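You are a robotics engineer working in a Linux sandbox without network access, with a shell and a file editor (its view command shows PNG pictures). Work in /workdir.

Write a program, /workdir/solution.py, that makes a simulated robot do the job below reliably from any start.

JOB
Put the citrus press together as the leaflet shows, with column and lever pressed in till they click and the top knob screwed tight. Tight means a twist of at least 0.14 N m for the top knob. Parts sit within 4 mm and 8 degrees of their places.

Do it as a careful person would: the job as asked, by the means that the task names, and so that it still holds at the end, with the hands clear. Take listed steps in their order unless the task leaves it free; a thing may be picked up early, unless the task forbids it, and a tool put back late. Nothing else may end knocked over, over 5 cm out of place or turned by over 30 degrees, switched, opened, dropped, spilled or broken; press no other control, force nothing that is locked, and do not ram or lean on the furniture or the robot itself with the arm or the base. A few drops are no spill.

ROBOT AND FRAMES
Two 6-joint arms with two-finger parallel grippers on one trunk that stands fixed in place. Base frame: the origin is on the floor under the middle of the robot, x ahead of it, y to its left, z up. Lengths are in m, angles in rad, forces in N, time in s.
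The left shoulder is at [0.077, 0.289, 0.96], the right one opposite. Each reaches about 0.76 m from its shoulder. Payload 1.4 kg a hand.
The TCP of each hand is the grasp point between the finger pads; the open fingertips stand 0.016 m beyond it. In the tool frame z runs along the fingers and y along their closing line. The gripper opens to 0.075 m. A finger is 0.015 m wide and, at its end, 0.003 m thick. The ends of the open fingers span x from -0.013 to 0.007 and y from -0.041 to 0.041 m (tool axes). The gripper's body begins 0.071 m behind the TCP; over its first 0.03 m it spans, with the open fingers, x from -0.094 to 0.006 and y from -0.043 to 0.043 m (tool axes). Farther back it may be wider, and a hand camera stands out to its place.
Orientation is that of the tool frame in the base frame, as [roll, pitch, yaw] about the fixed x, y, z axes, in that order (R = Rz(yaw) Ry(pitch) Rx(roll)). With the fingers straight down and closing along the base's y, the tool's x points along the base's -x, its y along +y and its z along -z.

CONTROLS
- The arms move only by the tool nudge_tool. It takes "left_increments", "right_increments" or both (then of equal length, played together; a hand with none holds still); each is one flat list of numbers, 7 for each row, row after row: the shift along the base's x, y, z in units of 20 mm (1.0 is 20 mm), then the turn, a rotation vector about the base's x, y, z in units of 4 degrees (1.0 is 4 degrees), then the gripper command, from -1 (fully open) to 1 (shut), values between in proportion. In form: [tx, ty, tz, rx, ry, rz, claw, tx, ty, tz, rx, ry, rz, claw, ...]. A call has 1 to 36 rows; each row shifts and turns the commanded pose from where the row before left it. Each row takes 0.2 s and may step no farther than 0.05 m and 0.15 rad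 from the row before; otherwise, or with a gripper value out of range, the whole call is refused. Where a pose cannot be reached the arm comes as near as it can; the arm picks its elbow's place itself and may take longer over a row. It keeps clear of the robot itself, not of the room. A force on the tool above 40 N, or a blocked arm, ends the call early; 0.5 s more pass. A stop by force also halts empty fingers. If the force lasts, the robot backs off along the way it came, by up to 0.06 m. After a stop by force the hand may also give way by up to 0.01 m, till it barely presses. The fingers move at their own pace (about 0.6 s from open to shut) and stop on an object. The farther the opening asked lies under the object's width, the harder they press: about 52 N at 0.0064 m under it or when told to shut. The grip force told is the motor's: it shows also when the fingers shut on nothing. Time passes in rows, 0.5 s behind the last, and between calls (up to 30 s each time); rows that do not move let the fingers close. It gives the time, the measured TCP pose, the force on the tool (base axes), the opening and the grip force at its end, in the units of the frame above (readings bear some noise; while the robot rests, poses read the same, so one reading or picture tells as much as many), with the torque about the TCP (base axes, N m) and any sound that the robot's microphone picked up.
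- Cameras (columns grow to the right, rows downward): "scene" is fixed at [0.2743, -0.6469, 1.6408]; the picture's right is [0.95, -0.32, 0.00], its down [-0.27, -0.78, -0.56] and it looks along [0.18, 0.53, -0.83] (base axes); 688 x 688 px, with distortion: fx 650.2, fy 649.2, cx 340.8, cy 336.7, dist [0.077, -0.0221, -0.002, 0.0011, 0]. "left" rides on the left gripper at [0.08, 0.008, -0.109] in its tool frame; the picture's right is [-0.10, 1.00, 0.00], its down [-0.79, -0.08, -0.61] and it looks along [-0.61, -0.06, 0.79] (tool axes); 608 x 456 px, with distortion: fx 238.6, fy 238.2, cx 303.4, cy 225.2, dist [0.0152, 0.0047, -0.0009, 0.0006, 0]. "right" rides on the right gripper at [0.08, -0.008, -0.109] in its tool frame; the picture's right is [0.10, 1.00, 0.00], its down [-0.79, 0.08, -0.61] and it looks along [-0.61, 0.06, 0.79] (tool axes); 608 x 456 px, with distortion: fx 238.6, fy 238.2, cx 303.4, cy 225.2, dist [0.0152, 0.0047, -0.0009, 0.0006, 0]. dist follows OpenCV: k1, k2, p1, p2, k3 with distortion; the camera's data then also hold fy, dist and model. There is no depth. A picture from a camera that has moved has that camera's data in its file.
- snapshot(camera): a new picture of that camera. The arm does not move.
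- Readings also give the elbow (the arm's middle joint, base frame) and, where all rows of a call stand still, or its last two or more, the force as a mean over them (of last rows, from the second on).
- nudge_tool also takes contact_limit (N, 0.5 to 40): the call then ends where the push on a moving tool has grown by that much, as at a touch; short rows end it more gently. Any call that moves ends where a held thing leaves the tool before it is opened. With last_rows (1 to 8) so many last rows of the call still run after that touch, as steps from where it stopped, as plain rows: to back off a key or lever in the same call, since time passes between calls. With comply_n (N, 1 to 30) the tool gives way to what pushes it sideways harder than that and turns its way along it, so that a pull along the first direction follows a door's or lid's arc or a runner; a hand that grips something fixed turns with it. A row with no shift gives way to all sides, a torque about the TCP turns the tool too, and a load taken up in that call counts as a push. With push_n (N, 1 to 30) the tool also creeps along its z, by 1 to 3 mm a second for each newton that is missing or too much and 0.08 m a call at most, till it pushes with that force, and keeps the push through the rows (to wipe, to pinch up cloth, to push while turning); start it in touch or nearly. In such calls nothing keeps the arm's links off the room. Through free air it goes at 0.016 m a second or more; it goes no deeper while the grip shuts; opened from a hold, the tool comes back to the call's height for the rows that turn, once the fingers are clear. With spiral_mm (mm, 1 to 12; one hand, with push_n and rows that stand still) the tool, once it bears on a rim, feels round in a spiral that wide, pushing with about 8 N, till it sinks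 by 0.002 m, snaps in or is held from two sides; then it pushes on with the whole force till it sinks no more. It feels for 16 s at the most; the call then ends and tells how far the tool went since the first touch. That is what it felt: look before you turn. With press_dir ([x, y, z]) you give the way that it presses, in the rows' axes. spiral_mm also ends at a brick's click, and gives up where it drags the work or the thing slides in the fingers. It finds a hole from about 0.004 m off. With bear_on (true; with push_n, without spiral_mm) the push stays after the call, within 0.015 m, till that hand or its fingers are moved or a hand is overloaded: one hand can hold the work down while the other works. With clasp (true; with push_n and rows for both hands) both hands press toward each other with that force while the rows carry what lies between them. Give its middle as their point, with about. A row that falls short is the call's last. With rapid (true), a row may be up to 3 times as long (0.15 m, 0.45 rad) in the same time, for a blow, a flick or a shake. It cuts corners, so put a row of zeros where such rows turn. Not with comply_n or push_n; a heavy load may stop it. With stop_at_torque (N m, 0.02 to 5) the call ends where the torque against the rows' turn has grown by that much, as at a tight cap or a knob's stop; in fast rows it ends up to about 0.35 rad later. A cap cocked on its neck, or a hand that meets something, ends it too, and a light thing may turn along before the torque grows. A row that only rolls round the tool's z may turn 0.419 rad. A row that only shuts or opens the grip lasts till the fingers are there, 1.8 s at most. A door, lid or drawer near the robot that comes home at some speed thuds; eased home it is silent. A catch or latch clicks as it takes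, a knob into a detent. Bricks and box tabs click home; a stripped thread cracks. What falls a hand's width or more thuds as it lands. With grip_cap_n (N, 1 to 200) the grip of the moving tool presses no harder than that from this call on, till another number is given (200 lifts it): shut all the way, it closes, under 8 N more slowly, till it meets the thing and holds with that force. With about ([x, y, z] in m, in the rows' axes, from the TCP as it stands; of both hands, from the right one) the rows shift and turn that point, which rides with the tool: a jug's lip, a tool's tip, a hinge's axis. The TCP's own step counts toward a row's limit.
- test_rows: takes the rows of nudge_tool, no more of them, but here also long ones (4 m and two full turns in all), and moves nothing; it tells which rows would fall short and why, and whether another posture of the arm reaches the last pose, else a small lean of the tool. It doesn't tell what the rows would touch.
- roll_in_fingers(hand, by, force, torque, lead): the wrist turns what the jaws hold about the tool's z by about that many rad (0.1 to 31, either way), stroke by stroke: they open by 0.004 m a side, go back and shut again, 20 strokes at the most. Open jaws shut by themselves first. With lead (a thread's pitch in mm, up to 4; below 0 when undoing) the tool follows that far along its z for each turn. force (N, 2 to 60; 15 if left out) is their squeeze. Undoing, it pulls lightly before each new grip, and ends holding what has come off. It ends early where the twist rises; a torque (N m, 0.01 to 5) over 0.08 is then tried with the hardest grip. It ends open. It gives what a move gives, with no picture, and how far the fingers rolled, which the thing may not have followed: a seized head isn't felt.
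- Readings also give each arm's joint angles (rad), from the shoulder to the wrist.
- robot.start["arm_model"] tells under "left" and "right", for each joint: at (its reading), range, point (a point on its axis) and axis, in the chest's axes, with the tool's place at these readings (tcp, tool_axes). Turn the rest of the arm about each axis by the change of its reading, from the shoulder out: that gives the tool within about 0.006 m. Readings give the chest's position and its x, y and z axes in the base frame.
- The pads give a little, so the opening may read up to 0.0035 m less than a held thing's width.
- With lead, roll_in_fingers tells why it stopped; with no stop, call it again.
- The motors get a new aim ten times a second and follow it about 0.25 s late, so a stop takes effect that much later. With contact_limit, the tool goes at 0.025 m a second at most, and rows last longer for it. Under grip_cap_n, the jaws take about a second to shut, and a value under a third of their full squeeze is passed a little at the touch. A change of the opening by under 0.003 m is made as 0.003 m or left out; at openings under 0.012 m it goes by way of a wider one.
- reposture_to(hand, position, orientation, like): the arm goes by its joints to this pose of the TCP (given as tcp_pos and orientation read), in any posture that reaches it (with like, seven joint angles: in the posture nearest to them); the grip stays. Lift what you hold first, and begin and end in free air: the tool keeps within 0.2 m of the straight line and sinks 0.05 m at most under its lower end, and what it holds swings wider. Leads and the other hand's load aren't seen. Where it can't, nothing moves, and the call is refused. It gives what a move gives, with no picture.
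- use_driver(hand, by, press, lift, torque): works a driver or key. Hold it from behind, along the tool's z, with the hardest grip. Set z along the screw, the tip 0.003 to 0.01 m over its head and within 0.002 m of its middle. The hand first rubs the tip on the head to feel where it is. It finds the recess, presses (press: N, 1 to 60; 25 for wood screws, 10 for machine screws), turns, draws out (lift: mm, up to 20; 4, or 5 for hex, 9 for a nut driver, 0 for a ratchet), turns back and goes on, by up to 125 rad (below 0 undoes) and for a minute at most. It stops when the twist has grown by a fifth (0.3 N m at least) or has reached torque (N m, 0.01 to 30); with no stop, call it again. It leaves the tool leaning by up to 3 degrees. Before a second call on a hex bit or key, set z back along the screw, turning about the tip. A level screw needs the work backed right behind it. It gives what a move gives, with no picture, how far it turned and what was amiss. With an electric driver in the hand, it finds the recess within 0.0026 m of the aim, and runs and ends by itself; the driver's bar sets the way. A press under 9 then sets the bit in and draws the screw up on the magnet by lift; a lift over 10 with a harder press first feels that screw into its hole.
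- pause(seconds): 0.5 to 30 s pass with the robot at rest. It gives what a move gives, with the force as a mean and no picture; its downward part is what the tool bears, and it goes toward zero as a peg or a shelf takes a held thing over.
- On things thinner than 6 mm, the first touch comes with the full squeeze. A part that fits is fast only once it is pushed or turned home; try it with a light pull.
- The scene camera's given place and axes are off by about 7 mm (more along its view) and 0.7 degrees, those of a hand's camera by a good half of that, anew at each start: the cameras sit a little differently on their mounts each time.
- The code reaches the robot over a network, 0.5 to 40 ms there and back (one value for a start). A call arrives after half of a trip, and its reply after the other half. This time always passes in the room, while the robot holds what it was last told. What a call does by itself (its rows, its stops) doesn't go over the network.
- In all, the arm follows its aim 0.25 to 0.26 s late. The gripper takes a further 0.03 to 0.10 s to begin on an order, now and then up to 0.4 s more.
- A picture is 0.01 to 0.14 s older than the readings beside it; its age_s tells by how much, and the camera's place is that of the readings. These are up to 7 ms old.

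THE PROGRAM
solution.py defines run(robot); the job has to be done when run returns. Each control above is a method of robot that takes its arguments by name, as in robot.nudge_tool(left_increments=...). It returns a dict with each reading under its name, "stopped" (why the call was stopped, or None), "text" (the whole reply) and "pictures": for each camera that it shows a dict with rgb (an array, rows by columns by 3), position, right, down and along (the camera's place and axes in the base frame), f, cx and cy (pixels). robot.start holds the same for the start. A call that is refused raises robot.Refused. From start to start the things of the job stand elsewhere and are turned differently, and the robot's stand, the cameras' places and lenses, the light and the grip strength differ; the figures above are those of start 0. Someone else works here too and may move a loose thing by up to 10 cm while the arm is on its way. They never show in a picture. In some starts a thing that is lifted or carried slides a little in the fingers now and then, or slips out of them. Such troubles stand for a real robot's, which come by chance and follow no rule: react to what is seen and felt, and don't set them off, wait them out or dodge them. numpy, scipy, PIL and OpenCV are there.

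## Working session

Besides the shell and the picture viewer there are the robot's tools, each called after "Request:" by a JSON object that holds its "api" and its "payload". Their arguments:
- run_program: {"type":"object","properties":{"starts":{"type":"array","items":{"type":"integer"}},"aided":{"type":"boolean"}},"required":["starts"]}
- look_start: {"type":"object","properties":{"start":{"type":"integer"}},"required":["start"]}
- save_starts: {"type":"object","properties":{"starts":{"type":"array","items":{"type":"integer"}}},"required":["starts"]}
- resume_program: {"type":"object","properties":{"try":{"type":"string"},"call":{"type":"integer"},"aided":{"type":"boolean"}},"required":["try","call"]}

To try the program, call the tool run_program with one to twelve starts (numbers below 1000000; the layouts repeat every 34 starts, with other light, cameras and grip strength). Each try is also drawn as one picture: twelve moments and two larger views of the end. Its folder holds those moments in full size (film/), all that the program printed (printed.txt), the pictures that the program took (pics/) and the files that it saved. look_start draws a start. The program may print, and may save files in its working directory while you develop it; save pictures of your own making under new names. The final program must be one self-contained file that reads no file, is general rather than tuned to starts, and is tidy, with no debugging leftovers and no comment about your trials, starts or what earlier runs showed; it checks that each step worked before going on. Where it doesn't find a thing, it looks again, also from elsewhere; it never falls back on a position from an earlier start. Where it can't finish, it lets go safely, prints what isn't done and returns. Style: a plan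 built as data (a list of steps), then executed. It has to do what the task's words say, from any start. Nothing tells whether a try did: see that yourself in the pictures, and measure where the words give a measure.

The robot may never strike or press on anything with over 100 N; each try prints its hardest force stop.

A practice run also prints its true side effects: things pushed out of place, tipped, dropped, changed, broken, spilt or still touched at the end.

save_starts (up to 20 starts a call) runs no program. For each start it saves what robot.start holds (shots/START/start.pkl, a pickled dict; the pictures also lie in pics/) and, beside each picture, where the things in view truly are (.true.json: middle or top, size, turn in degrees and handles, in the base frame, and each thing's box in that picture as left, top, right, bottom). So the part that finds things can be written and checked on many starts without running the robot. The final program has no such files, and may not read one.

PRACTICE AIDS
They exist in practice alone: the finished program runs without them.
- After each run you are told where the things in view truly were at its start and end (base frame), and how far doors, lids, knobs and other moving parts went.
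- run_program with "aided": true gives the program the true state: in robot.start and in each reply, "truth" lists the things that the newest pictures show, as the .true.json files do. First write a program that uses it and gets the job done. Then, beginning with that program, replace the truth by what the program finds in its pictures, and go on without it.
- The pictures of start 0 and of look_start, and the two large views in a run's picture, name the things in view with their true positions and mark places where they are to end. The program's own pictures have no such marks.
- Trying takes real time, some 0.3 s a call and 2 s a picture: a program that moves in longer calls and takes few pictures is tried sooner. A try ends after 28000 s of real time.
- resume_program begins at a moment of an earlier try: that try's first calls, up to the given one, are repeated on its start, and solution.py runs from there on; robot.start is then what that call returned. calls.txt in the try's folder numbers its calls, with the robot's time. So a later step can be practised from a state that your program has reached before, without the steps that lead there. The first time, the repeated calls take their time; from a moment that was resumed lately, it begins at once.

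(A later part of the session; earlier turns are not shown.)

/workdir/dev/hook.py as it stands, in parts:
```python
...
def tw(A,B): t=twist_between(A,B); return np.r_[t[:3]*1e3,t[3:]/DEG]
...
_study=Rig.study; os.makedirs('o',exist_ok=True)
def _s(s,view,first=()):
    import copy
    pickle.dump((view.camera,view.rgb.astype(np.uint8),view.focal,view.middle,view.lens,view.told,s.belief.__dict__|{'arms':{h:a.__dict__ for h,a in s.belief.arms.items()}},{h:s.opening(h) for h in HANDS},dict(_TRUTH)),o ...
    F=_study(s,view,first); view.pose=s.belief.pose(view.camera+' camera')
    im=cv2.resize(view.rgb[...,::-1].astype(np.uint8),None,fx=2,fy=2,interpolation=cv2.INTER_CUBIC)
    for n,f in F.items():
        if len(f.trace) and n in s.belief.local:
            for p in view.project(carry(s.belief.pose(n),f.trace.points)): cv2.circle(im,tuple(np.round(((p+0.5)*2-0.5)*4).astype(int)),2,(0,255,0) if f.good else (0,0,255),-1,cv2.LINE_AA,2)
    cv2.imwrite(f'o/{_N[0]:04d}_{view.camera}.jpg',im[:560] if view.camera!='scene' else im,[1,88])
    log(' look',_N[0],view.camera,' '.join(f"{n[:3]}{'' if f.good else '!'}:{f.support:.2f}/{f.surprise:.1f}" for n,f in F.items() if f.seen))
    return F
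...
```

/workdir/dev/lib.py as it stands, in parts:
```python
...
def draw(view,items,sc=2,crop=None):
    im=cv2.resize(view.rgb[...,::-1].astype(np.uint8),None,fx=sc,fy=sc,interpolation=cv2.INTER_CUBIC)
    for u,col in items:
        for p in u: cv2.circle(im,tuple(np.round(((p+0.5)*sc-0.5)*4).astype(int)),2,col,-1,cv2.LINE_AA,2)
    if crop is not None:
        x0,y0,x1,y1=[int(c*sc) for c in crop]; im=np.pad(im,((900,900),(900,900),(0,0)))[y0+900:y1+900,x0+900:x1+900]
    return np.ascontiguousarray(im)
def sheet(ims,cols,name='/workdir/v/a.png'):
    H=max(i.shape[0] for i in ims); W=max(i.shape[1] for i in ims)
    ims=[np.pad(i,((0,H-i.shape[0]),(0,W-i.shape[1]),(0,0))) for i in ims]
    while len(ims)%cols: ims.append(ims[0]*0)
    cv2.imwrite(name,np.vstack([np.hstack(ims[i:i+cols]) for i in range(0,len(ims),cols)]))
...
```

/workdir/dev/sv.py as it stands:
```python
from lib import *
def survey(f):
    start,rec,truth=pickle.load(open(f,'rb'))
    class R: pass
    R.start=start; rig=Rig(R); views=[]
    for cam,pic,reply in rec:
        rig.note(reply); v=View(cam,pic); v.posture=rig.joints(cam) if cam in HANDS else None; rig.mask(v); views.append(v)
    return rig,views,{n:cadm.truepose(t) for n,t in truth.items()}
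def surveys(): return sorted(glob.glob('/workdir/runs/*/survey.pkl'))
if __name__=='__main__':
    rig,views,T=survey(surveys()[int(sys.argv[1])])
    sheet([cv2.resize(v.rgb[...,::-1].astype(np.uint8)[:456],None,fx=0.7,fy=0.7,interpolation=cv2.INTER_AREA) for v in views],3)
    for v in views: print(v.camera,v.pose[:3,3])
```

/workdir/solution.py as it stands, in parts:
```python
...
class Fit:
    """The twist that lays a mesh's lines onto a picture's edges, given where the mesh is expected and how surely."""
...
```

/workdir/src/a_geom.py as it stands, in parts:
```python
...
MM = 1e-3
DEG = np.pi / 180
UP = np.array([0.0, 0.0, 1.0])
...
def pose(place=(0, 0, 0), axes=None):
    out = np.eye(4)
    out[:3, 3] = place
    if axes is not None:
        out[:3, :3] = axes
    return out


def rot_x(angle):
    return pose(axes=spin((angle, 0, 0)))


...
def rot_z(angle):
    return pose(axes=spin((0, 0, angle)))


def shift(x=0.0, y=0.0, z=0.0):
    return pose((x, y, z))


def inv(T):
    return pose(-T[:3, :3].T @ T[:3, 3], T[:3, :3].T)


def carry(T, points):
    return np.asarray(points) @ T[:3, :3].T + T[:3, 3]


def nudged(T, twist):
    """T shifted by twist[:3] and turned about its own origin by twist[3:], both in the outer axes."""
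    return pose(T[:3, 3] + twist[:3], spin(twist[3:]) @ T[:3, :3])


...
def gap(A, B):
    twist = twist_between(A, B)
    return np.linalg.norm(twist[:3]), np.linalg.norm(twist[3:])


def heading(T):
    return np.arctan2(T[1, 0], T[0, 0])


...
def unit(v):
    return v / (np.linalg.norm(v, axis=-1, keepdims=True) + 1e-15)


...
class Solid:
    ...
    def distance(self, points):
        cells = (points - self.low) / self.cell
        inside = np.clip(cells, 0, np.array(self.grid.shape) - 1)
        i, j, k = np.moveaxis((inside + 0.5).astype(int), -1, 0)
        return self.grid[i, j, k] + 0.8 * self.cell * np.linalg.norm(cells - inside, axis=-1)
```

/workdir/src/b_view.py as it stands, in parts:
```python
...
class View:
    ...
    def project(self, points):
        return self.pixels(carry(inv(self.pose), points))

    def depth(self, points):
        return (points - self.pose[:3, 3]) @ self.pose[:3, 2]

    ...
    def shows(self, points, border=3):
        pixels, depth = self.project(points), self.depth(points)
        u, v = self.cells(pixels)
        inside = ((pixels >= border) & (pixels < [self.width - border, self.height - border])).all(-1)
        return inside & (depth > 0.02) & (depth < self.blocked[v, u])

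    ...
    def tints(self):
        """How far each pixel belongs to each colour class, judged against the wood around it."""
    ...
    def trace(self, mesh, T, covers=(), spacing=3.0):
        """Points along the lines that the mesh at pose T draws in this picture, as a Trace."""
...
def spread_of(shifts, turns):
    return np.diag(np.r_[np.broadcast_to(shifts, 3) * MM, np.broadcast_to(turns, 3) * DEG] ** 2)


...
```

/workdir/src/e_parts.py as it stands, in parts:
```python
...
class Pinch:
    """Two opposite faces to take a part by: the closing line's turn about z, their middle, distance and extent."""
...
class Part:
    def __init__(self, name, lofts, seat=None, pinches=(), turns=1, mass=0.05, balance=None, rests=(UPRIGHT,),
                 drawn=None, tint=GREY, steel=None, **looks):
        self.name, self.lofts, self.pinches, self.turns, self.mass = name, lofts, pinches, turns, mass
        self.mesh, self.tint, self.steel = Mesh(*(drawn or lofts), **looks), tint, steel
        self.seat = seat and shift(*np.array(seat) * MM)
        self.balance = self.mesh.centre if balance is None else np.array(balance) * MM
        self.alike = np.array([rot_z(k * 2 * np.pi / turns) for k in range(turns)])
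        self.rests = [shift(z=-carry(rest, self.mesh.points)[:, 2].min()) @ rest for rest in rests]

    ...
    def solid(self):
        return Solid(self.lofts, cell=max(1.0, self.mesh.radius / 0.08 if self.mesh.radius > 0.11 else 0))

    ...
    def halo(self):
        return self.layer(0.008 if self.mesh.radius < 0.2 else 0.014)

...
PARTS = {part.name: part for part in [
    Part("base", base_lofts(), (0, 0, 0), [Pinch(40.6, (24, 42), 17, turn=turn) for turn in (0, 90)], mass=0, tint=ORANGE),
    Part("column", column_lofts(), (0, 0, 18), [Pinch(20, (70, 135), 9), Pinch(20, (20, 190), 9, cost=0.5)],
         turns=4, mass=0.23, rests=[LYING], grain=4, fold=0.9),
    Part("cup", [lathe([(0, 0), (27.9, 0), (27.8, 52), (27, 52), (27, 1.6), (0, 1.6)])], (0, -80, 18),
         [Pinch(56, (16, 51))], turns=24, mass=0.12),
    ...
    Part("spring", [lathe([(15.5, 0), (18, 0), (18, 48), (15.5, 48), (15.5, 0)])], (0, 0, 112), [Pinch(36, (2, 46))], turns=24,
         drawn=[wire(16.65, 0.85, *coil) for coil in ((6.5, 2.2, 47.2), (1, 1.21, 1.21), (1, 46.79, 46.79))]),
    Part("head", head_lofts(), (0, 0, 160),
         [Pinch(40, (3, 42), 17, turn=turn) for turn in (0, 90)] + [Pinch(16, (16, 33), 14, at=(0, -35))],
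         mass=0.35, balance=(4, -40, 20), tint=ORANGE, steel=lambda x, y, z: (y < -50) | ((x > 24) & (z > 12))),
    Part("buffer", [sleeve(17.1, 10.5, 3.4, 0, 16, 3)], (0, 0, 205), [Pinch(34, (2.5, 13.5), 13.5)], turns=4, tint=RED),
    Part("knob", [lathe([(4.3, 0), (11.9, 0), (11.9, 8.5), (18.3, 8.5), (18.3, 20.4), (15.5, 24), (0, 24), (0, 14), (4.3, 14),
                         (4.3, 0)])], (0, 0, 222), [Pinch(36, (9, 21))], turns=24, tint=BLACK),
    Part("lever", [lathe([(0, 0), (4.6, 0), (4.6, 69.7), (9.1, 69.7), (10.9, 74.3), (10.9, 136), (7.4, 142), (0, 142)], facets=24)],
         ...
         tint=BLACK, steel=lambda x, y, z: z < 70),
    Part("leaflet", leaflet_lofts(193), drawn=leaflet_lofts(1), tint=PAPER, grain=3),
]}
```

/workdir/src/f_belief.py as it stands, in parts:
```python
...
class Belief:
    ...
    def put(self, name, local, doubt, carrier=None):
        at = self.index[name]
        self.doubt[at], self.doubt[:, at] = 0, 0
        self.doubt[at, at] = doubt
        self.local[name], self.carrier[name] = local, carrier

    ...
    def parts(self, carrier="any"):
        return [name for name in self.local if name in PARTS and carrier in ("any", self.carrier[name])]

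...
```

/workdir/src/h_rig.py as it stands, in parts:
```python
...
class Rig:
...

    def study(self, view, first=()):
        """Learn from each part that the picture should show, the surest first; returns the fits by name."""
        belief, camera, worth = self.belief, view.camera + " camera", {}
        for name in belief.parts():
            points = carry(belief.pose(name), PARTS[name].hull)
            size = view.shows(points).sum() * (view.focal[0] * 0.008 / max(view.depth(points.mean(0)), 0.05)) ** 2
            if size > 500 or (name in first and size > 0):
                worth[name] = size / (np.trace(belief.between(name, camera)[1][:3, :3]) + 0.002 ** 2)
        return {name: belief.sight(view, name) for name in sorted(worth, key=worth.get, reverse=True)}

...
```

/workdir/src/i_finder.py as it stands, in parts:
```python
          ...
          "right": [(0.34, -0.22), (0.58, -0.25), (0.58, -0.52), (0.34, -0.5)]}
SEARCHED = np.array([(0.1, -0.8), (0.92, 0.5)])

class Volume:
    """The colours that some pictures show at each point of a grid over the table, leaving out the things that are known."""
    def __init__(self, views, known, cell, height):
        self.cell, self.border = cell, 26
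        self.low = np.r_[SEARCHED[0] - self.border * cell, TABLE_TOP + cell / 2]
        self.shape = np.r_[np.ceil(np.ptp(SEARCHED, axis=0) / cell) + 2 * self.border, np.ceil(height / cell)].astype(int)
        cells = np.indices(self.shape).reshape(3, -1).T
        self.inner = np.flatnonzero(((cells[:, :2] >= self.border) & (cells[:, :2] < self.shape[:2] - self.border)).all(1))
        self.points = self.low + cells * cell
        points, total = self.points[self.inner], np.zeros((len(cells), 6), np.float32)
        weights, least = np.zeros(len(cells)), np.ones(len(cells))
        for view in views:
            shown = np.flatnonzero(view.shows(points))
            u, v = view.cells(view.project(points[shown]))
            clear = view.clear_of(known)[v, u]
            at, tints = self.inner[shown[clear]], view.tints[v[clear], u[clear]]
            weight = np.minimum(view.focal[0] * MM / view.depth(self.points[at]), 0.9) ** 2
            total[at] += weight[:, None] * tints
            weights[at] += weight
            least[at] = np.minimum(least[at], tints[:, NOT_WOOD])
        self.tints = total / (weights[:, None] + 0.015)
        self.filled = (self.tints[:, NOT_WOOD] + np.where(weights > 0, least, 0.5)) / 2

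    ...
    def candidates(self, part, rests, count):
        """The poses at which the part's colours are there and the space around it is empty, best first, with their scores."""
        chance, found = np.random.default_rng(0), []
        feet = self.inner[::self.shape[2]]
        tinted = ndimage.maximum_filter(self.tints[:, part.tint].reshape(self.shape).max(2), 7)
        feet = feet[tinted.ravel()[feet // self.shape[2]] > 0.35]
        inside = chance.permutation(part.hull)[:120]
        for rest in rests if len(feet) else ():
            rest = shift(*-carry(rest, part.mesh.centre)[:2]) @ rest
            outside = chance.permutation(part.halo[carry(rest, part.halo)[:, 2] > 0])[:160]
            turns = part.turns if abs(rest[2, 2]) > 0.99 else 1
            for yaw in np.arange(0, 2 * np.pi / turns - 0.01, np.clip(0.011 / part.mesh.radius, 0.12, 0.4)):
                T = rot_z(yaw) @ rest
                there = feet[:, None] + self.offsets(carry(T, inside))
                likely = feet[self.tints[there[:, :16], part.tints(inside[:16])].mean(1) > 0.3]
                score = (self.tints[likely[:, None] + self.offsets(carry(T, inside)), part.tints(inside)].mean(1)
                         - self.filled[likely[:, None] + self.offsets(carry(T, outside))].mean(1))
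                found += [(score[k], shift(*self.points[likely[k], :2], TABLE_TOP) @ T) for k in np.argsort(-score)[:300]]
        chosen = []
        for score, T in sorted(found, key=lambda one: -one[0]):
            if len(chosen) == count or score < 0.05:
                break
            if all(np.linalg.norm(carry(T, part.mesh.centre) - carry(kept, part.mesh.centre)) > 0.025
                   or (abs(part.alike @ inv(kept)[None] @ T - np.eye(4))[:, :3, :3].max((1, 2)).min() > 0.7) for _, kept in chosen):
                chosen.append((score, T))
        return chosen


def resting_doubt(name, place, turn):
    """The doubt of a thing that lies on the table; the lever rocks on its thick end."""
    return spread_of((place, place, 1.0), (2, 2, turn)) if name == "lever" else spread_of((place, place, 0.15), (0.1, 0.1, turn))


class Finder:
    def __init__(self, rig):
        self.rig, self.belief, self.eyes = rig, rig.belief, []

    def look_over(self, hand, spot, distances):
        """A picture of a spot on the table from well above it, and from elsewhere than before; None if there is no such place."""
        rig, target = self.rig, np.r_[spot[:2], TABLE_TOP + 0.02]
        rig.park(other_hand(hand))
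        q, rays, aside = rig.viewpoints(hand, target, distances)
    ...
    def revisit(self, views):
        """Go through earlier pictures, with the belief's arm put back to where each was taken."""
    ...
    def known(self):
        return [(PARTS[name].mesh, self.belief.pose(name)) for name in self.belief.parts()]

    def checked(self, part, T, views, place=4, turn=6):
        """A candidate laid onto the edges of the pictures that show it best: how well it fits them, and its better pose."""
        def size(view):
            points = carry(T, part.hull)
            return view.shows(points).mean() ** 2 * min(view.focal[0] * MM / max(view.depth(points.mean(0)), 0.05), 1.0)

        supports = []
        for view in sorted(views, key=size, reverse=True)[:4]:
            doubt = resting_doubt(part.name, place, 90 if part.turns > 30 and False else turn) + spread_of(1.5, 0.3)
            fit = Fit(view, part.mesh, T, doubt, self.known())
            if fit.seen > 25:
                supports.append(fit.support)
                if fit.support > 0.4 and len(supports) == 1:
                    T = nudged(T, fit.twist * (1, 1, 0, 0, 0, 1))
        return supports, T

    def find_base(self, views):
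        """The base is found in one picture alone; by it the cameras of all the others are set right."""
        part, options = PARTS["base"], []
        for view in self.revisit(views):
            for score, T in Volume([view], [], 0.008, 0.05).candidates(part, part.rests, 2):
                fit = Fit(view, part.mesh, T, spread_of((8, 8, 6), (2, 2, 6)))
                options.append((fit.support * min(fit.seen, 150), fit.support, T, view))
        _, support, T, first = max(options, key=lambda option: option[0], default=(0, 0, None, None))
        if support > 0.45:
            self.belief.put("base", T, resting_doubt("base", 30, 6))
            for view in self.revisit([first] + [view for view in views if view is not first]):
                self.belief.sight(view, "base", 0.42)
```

```bash
cd /workdir; python - <<'E'
s=open('src/e_parts.py').read()
s=s.replace("drawn=None, tint=GREY, steel=None, **looks):","drawn=None, tint=GREY, steel=None, crisp=0.72, phases=1, **looks):")
s=s.replace("        self.seat = seat and","        self.crisp, self.phases = crisp, [rot_z(k * 2 * np.pi / phases) for k in range(phases)]\n        self.seat = seat and")
s=s.replace("(1, 46.79, 46.79))]),","(1, 46.79, 46.79))],\n         crisp=0.5, phases=5),")
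s=s.replace("tint=ORANGE, steel=lambda x, y, z: (y < -50)","crisp=0.6, tint=ORANGE, steel=lambda x, y, z: (y < -50)")
s=s.replace("[Pinch(36, (9, 21))], turns=24, tint=BLACK),","[Pinch(36, (9, 21))], turns=24, tint=BLACK, crisp=0.6),")
open('src/e_parts.py','w').write(s)
s=open('src/i_finder.py').read()
s=s.replace("(0.92, 0.5)","(0.95, 0.46)").replace("self.cell, self.border = cell, 26","self.cell, self.border = cell, 30")
s=s.replace('''        inside = chance.permutation(part.hull)[:120]
''','')
s=s.replace('''            outside = chance.permutation(part.halo[carry(rest, part.halo)[:, 2] > 0])[:160]
''','''            inside, outside = (chance.permutation(points[abs(carry(rest, points)[:, 2] - half) < half + slack])[:140]
                               for points, slack in ((part.hull, 0.002), (part.halo, 0)))
''').replace("chance, found = np.random.default_rng(0), []","chance, found, half = np.random.default_rng(0), [], self.shape[2] * self.cell / 2")
s=s.replace("carry(kept, part.mesh.centre)) > 0.025","carry(kept, part.mesh.centre)) > max(0.025, 0.3 * part.mesh.radius)")
a=s.index("    def checked("); b=s.index("    def find_base(")
s=s[:a]+'''    def checked(self, part, T, views):
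        """A candidate laid onto the edges of the pictures that show it best: how well it fits (1 as usual), and its better pose."""
        def size(view):
            points = carry(T, part.hull)
            return view.shows(points).mean() ** 2 * min(view.focal[0] * MM / max(view.depth(points.mean(0)), 0.05), 1.0)

        supports, phases, place = [], part.phases, max(4, 0.1 * part.mesh.radius / MM)
        for view in sorted(views, key=size, reverse=True)[:4]:
            doubt = resting_doubt(part.name, place, 6) + spread_of(1.5, 0.3)
            fit = max((Fit(view, part.mesh, T @ phase, doubt, self.known()) for phase in phases), key=lambda fit: fit.support)
            if fit.seen > 25:
                supports.append(fit.support / part.crisp)
                if supports[-1] > 0.6:
                    T, phases = nudged(fit.expected, fit.twist * (1, 1, 0, 0, 0, 1)), phases[:1]
            if len(supports) == 2 and max(supports) < 0.5:
                break
        return (np.mean(sorted(supports)[-3:]) if len(supports) > 1 else 0.0), T

    def overlaps(self, part, T):
        points = carry(T, part.hull)
        return any((PARTS[name].solid.distance(carry(inv(self.belief.pose(name)), points)) < 0).mean() > 0.04
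                   or (part.solid.distance(carry(inv(T) @ self.belief.pose(name), PARTS[name].hull)) < 0).mean() > 0.04
                   for name in self.belief.parts())

    def find(self, names, views, cell=0.005, height=0.065):
        """Take those of the named things into the belief that the pictures show, the clearest first."""
        found = []
        while True:
            volume, before = Volume(list(self.revisit(views)), self.known(), cell, height), len(found)
            options = [(*self.checked(PARTS[name], T, views), name) for name in names if name not in found
                       for _, T in volume.candidates(PARTS[name], PARTS[name].rests, 3 + len(names) // 3 if not found else 8)]
            for rating, T, name in sorted(options, key=lambda option: -option[0]):
                if rating > (0.85 if len(names) - before > 3 and not before else 0.7) and name not in found and not self.overlaps(PARTS[name], T):
                    self.belief.put(name, T, resting_doubt(name, 5, 4))
                    found.append(name)
                    self.ratings[name] = rating, before
            if len(found) in (before, len(names)):
                break
        for view in self.revisit(views):
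            self.rig.study(view, only=found)

'''+s[b:]
s=s.replace("self.rig, self.belief, self.eyes = rig, rig.belief, []","self.rig, self.belief, self.eyes, self.ratings = rig, rig.belief, [], {}")
open('src/i_finder.py','w').write(s)
s=open('src/h_rig.py').read()
s=s.replace("def study(self, view, first=()):","def study(self, view, first=(), only=None):").replace("        for name in belief.parts():\n            points = carry(belief.pose(name), PARTS[name].hull)\n            size","        for name in belief.parts() if only is None else only:\n            points = carry(belief.pose(name), PARTS[name].hull)\n            size")
open('src/h_rig.py','w').write(s)
s=open('dev/hook.py').read()
s=s.replace("def _s(s,view,first=()):","def _s(s,view,first=(),**k):\n    if k: return _study(s,view,first,**k)")
open('dev/hook.py','w').write(s)
E
cat > dev/t11.py <<'E'
from sv import *
for f in surveys()[int(sys.argv[1]):int(sys.argv[2])]:
    rig,views,T=survey(f); B=rig.belief; F=Finder(rig); t=time.time()
    F.find_base(views); F.find(['leaflet'],views,0.008,0.03); F.find([n for n in PARTS if n not in B.local and n!='leaflet'],views)
    off=B.pose('base')@inv(T['base']); o=[]
    for n,p in PARTS.items():
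        if n not in B.local: o.append(n+' MISSING'); continue
        if n=='base': continue
        e=''
        if n in T:
            d=np.linalg.norm(carry(B.pose(n),p.mesh.centre)-carry(off@T[n],p.mesh.centre)); a=min(gap(B.pose(n)@k,off@T[n])[1] for k in p.alike)/DEG
            e=f' {d*1e3:.0f}'+(f'/{a:.0f}deg' if a>2 and p.turns<5 or a>8 else '')
        o.append(f'{n[:3]} {F.ratings[n][0]:.2f}{"*"*(F.ratings[n][1]>0)}{e}')
    print(f[19:26],'%.0fs'%(time.time()-t),'|'.join(o),flush=True)
E
cd dev; (OMP_NUM_THREADS=1 python t11.py 0 6 > /tmp/a1 2>&1 &) ; OMP_NUM_THREADS=1 python t11.py 6 12; sleep 15; cat /tmp/a1
```

```text
tart115 43s col 0.89 3|cup 0.99 3|spa 1.10 3|rin 1.14 2|fun 1.04 2|str 1.07 3|spr 0.76* 1|hea 1.01 2|buf 1.16 2|kno 1.04 2|lev 1.07 1|leaflet MISSING
tart117 45s col 0.89 2|cup 0.97 1|spa 1.01 2|rin 1.20 1|fun 0.99 2|str 0.98 3|spr 0.86* 3|hea 0.95 2|buf 1.08 0|kno 0.89 1|lev 0.94 4|lea 1.17 10
tart120 34s col 1.02 12/180deg|cup 1.00 0|spa 1.16 1|rin 1.18 1|fun 1.02 1|str 1.14 1|spr 0.96 3|hea 0.99 1|buf 1.15 1|kno 1.16 0|lev 1.08 1|lea 1.24 5
tart123 31s col 1.03 8|cup 1.00 8|spa 1.09 5|rin 1.18 8|fun 1.04 5|str 0.98 8|spr 1.04 4|hea 0.97 6|buf 1.06 9|kno 1.11 6|lev 0.99 7|leaflet MISSING
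tart127 33s col 0.93 2|cup 0.93 1|spa 0.99 1|rin 1.08 2|fun 0.91 2|str 1.09 3|spr 0.85* 2|hea 0.87 2|buf 1.14 1|kno 1.19 1|lev 0.87 3|lea 1.07 10
tart131 36s col 1.00 2|cup 0.92* 2|spa 1.05 2|rin 1.18 1|funnel MISSING|str 0.81* 4|spr 1.00 2|hea 0.94 4|buf 1.12 0|kno 1.00 3|lev 0.91 3|lea 1.10
tart102 36s col 1.00 1|cup 1.00 2|spa 1.05 1|rin 1.11 0|fun 1.04 1|str 1.08 2|spr 0.96 1|hea 0.97 2|buf 1.15 1|kno 1.03 0|lev 1.03 1|lea 1.16
tart103 41s col 1.01 2|cup 0.97 2|spa 1.07 1|rin 1.13 2|fun 0.99* 1|str 1.07 2|spr 0.90 2|hea 1.01 4|buf 1.12 1|kno 1.04 0|lev 1.04 3|lea 1.08
tart106 38s col 0.99 2|cup 1.00 4|spa 1.05 2|rin 1.17 3|fun 1.06 1|str 0.92 3|spr 0.97 1|hea 0.97 2|buf 1.15 1|kno 1.02 2|lev 1.08 3|lea 1.20 11
tart108 31s col 0.95 3|cup 0.96 1|spa 1.02 0|rin 1.11 1|fun 0.98 1|str 0.95 1|spr 0.88 2|hea 0.97 1|buf 1.14 1|kno 1.02 3|lev 0.98 1|lea 1.15 6
tart111 32s col 0.98 1|cup 0.99 1|spa 1.10 1|rin 1.19 2|fun 1.06 0|str 1.07 1|spr 0.90 2|hea 1.04 0|buf 1.10 3|kno 1.10 1|lev 1.00 1|lea 0.86 119/175deg
tart113 38s col 0.93 92/158deg|cup 1.02 72|spacer MISSING|rin 1.13 82/17deg|fun 0.97 79|str 0.92 129|spr 0.82* 128|hea 0.98 185/23deg|buf 1.11 94/22deg|kno 0.92 78|lev 0.96 154/23deg|leaflet MISSING
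```

```bash
cd /workdir/dev; cat > t12.py <<'E'
from sv import *
f=[f for f in surveys() if sys.argv[1] in f][0]
rig,views,T=survey(f); B=rig.belief; F=Finder(rig)
_s=B.sight; L=[]
def sg(v,n,need=0.33):
    r=_s(v,n,need); print(v.camera,n,'%.2f %.1f'%(r.support,r.surprise),r.seen,tw(T[n],B.pose(n))[[0,1,5]]); return r
B.sight=sg
F.find_base(views); B.sight=_s
n=sys.argv[2]; p=PARTS[n]; off=B.pose('base')@inv(T['base'])
V=Volume(list(F.revisit(views)),F.known(),*((0.008,0.03) if n=='leaflet' else (0.005,0.065)))
for s,P in V.candidates(p,p.rests,6):
    r,Q=F.checked(p,P,views); print('%.2f %.2f'%(s,r),P[:2,3],round(heading(P)/DEG),'->',Q[:2,3],round(heading(Q)/DEG),(off@T[n])[:2,3] if n in T else '')
ims=[]
for v in views:
    it=[(v.project(carry(P,v.trace(PARTS[m].mesh,P).points)),(0,255,0)) for m,P in [('base',B.pose('base'))]+([(n,off@T[n])] if n in T else [])]
    ims.append(cv2.resize(draw(v,it,1)[:456 if v.camera=='scene' else 340],None,fx=0.62,fy=0.62,interpolation=cv2.INTER_AREA))
for a in (V.tints[:,p.tint].reshape(V.shape)[...,1],V.filled.reshape(V.shape)[...,1]): ims.append(cv2.resize(cv2.cvtColor((np.clip(a,0,1)*255).astype(np.uint8)[::-1,::-1].copy(),cv2.COLOR_GRAY2BGR),(377,280)))
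sheet(ims,4)
E
python t12.py 113 leaflet
```

```text
scene base 0.43 1.4 235 [  0.33  -9.08 -23.08]
left base 0.43 2.0 287 [  6.2  -26.8  -23.16]
left base 0.35 3.9 106 [  6.2  -26.8  -23.16]
left base 0.40 1.1 434 [  6.2  -26.8  -23.16]
left base 0.39 1.0 250 [  6.2  -26.8  -23.16]
right base 0.35 1.8 286 [  6.2  -26.8  -23.16]
right base 0.04 1.5 401 [  6.2  -26.8  -23.16]
right base 0.03 0.3 22 [  6.2  -26.8  -23.16]
right base 0.40 2.2 363 [  6.2  -26.8  -23.16]
0.35 0.21 [0.53 0.37] 179 -> [0.53 0.37] 179 [ 0.74 -0.32]
0.35 0.13 [0.74 0.37] 179 -> [0.74 0.37] 179 [ 0.74 -0.32]
0.33 0.01 [0.61 0.37] 179 -> [0.61 0.37] 179 [ 0.74 -0.32]
0.33 0.35 [0.53 0.36] 0 -> [0.53 0.36] 0 [ 0.74 -0.32]
0.32 0.13 [0.74 0.37] -2 -> [0.74 0.37] -2 [ 0.74 -0.32]
0.31 0.39 [0.44 0.36] 0 -> [0.44 0.36] 0 [ 0.74 -0.32]
```

View /workdir/v/a.png

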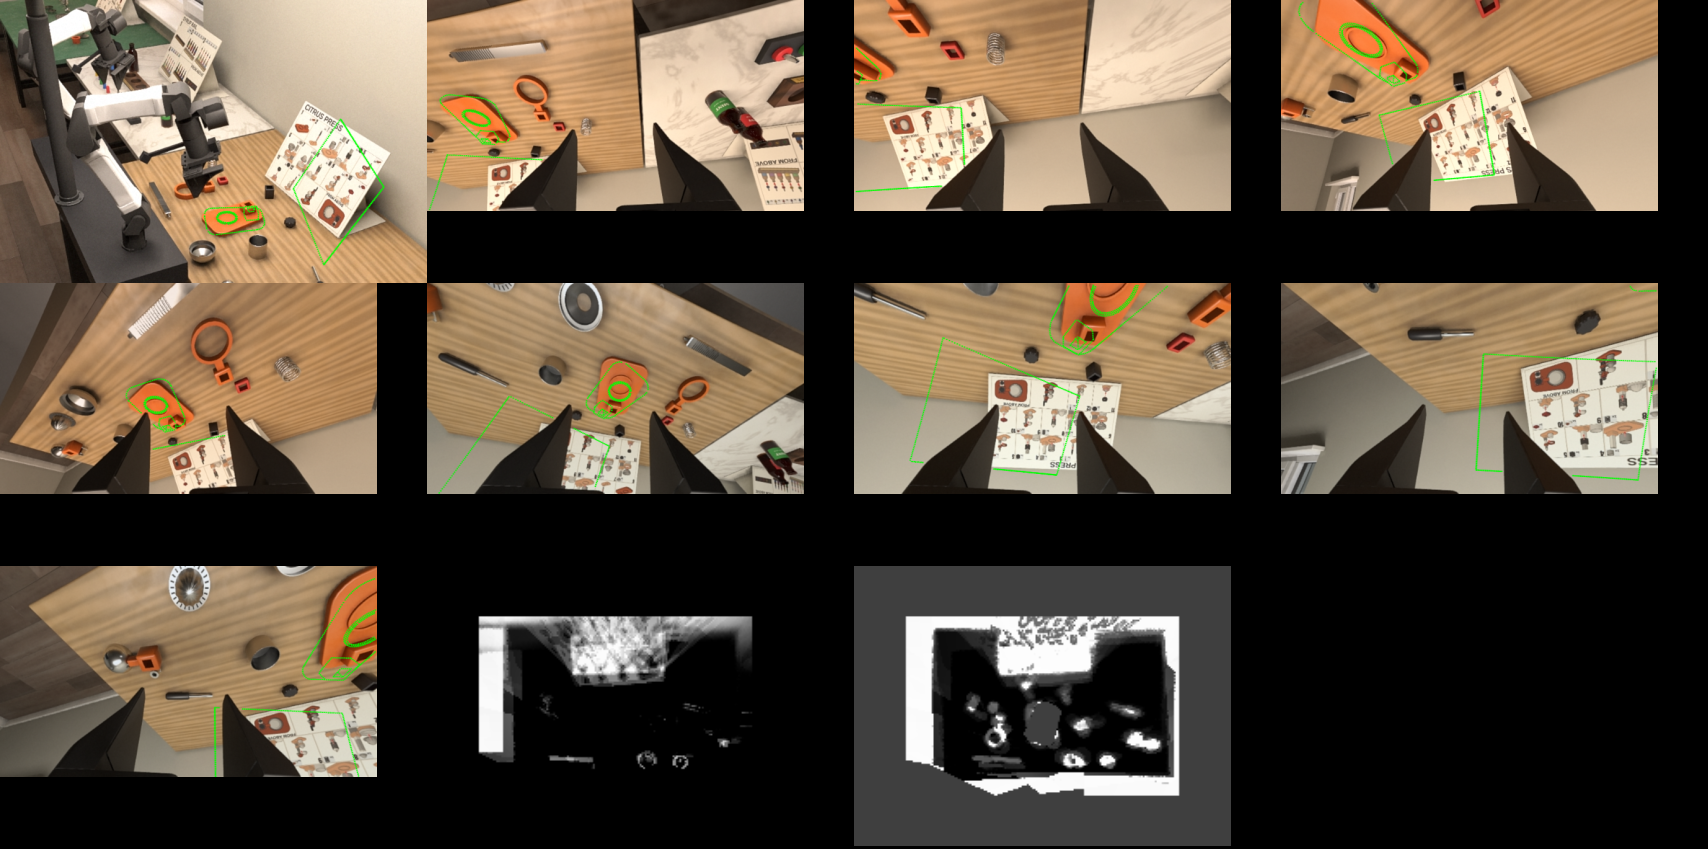

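```bash
cd /workdir; python - <<'E'
s=open('src/e_parts.py').read()
s=s.replace("crisp=0.72, phases=1, **looks):","crisp=0.72, phases=1, headings=(0, 360), **looks):")
s=s.replace("        self.seat = seat and","        self.headings = np.array(headings) * DEG\n        self.seat = seat and")
s=s.replace("tint=PAPER, grain=3),","tint=PAPER, headings=(-126, -54), grain=3),")
open('src/e_parts.py','w').write(s)
s=open('src/i_finder.py').read()
s=s.replace("for yaw in np.arange(0, 2 * np.pi / turns - 0.01, np.clip(0.011 / part.mesh.radius, 0.12, 0.4)):","for yaw in np.arange(*part.headings / turns - (0, 0.01), np.clip(0.011 / part.mesh.radius, 0.08, 0.4)):")
s=s.replace("nudged(fit.expected, fit.twist * (1, 1, 0, 0, 0, 1))","level(fit)")
s=s.replace('''                fit = Fit(view, part.mesh, T, spread_of((8, 8, 6), (2, 2, 6)))
                options.append((fit.support * min(fit.seen, 150), fit.support, T, view))''','''                fit = Fit(view, part.mesh, T, spread_of((10, 10, 6), (2, 2, 10)))
                options.append((fit.support * min(fit.seen, 150), fit.support, level(fit), view))''')
s=s.replace("if support > 0.45:","if support > 0.55:").replace('"base", 0.42)','"base", 0.5)')
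s=s.replace('''class Finder:''','''def level(fit):
    return nudged(fit.expected, fit.twist * (1, 1, 0, 0, 0, 1))


class Finder:''')
s=s.replace('''            self.rig.study(view, only=found)
''','''            self.rig.study(view, only=found)
        if "column" in found:
            self.turn_stud_right(views)

    def turn_stud_right(self, views):
        """The column's ends look much alike; the stud's is the one where the middle reaches beyond the flanks."""
        T, votes, weights = self.belief.pose("column"), np.zeros(2), np.zeros(2)
        for view, end in itertools.product(list(self.revisit(views)), (0, 1)):
            axis = carry(T, np.outer(end * COLUMN_BODY + (2 * end - 1) * np.arange(-8, 23) * MM, UP))
            aside = 0.008 * unit(np.cross(T[:3, 2], axis[8] - view.pose[:3, 3]))
            lines = np.array([axis, axis + aside, axis - aside])
            if view.shows(lines).all():
                middle, *flanks = (view.tints[v, u, NOT_WOOD].sum() for u, v in map(view.cells, view.project(lines)))
                weight = (np.linalg.norm(np.diff(view.project(lines[1:, 8]), axis=0)) * np.linalg.norm(
                    np.diff(view.project(axis[[0, -1]]), axis=0))) ** 2
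                votes[end] += weight * (middle - np.mean(flanks))
                weights[end] += weight
        beyond = (votes + 3e3 * 3.5) / (weights + 3e3)
        self.beyond = beyond
        if beyond[0] > beyond[1]:
            self.belief.put("column", T @ shift(z=COLUMN_BODY) @ rot_x(np.pi), resting_doubt("column", 5, 1))
            for view in self.revisit(views):
                self.rig.study(view, only=["column"])
''').replace("SEARCHED = ","COLUMN_BODY = 0.204\nSEARCHED = ")
open('src/i_finder.py','w').write(s)
E
sed -i "s/'|'.join(o),flush/'|'.join(o),F.beyond,flush/" dev/t11.py
cd dev; (OMP_NUM_THREADS=1 python t11.py 0 6 > /tmp/a1 2>&1 &) ; OMP_NUM_THREADS=1 python t11.py 6 12; sleep 15; cat /tmp/a1; python t12.py 131 funnel | tail -6
```

```text
tart115 42s col 0.88 2|cup 0.97 2|spa 1.12 2|rin 1.13 2|fun 1.04 2|str 1.05 2|spr 0.74* 2|hea 1.01 2|buf 1.18 1|kno 1.05 1|lev 1.07 2|lea 1.21 7 [3.07 8.53]
tart117 30s col 0.89 1|cup 0.96 1|spa 1.01 1|rin 1.20 1|fun 0.99 2|str 0.98 2|spr 0.85 2|hea 0.95 2|buf 1.09 0|kno 0.87 1|lev 0.88 2|lea 1.17 10 [6.56 8.85]
tart120 31s col 1.02 0|cup 1.00 0|spa 1.15 1|rin 1.18 1|fun 1.02 1|str 1.14 1|spr 0.92 2|hea 0.99 1|buf 1.15 1|kno 1.18 0|lev 1.08 1|lea 1.24 5 [10.46  1.32]
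tart123 31s col 1.03 3|cup 1.01 3|spa 1.09 2|rin 1.18 3|fun 1.05 3|str 0.97 4|spr 1.07 2|hea 0.97 3|buf 1.06 2|kno 1.09 2|lev 0.98 3|lea 1.13 [ 1.7  10.77]
tart127 30s col 0.93 2|cup 0.92 1|spa 1.00 1|rin 1.08 2|fun 0.93 2|str 1.09 3|spr 0.85 2|hea 0.87 2|buf 1.14 1|kno 1.17 1|lev 0.89 3|lea 1.07 10 [0.86 9.51]
tart131 36s col 1.00 2|cup 0.92* 2|spa 1.05 2|rin 1.17 1|funnel MISSING|str 0.82* 4|spr 1.00 2|hea 0.94 4|buf 1.12 0|kno 1.01 3|lev 0.89 3|lea 1.10 [4.72 9.59]
tart102 35s col 1.00 1|cup 1.00 2|spa 1.06 1|rin 1.11 0|fun 1.04 1|str 1.09 2|spr 0.96 1|hea 0.97 2|buf 1.15 1|kno 1.01 0|lev 1.03 1|lea 1.17 [ 5.08 11.6 ]
tart103 35s col 1.01 2|cup 0.97 2|spa 1.08 2|rin 1.13 2|fun 1.00* 1|str 1.07 1|spr 0.91 2|hea 1.02 3|buf 1.10 1|kno 1.04 0|lev 1.02 3|lea 1.11 [ 2.02 11.37]
tart106 33s col 0.99 2|cup 1.02 4|spa 1.04 2|rin 1.17 3|fun 1.06 1|str 0.92 4|spr 0.97 1|hea 0.96 2|buf 1.15 1|kno 1.02 2|lev 1.08 3|lea 1.19 11 [ 4.69 10.16]
tart108 30s col 0.95 3|cup 0.96 1|spa 1.02 0|rin 1.12 1|fun 0.98 1|str 0.95 1|spr 0.87 3|hea 0.97 1|buf 1.14 1|kno 1.04 3|lev 0.97 1|lea 1.15 6 [3.69 6.41]
tart111 32s col 0.98 1|cup 1.01 2|spa 1.08 1|rin 1.22 2|fun 1.05 0|str 1.07 1|spr 0.88 2|hea 1.04 0|buf 1.11 2|kno 1.09 1|lev 1.01 1|lea 1.20 6 [2.59 9.78]
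tart113 26s col 0.93 1|cup 1.03 1|spa 1.06 1|rin 1.15 0|fun 1.02 1|str 0.96 1|spr 0.93 1|hea 1.02 1|buf 1.15 1|kno 0.99 0|lev 1.00 0|lea 0.98 6 [4.87 8.73]
0.38 0.04 [ 0.24 -0.04] 0 -> [ 0.24 -0.04] 0 [ 0.42 -0.19]
0.37 0.03 [ 0.24 -0.08] 14 -> [ 0.24 -0.08] 14 [ 0.42 -0.19]
0.37 0.16 [ 0.48 -0.3 ] 0 -> [ 0.48 -0.3 ] 0 [ 0.42 -0.19]
0.36 0.19 [ 0.45 -0.41] 0 -> [ 0.45 -0.41] 0 [ 0.42 -0.19]
0.35 0.04 [ 0.24 -0.02] 0 -> [ 0.24 -0.02] 0 [ 0.42 -0.19]
0.35 0.05 [ 0.23 -0.06] 14 -> [ 0.23 -0.06] 14 [ 0.42 -0.19]
```

```bash
cd /workdir && ls && wc -l src/*.py dev/*.py
```

```text
dev
pics
runs
shots
solution.py
src
start0
v
   214 src/a_geom.py
   294 src/b_view.py
    23 src/c_hand.py
   141 src/d_arm.py
   146 src/e_parts.py
   139 src/f_belief.py
   126 src/g_room.py
   205 src/g_ways.py
   242 src/h_rig.py
   186 src/i_finder.py
   109 src/j_hands.py
   242 src/k_fitter.py
    20 dev/aid.py
    30 dev/boxcal.py
     8 dev/build.py
    55 dev/cadm.py
    59 dev/cfit.py
    10 dev/crops.py
    30 dev/e1.py
    11 dev/e10.py
    28 dev/e2.py
    21 dev/e3.py
     6 dev/e4.py
    32 dev/e5.py
    37 dev/e6.py
    19 dev/e7.py
    13 dev/e8.py
    17 dev/e9.py
    46 dev/efit.py
     7 dev/fr.py
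    32 dev/gfit.py
    92 dev/hook.py
    25 dev/kin.py
    40 dev/lib.py
    12 dev/mont.py
    29 dev/sfit.py
     9 dev/show.py
    19 dev/stats.py
    13 dev/sv.py
    14 dev/t1.py
    37 dev/t10.py
    14 dev/t11.py
    18 dev/t12.py
    11 dev/t2.py
    11 dev/t3.py
    14 dev/t4.py
    16 dev/t5.py
    27 dev/t6.py
     5 dev/t7.py
    15 dev/t8.py
    17 dev/t9.py
    79 dev/x0.py
  3065 total
```

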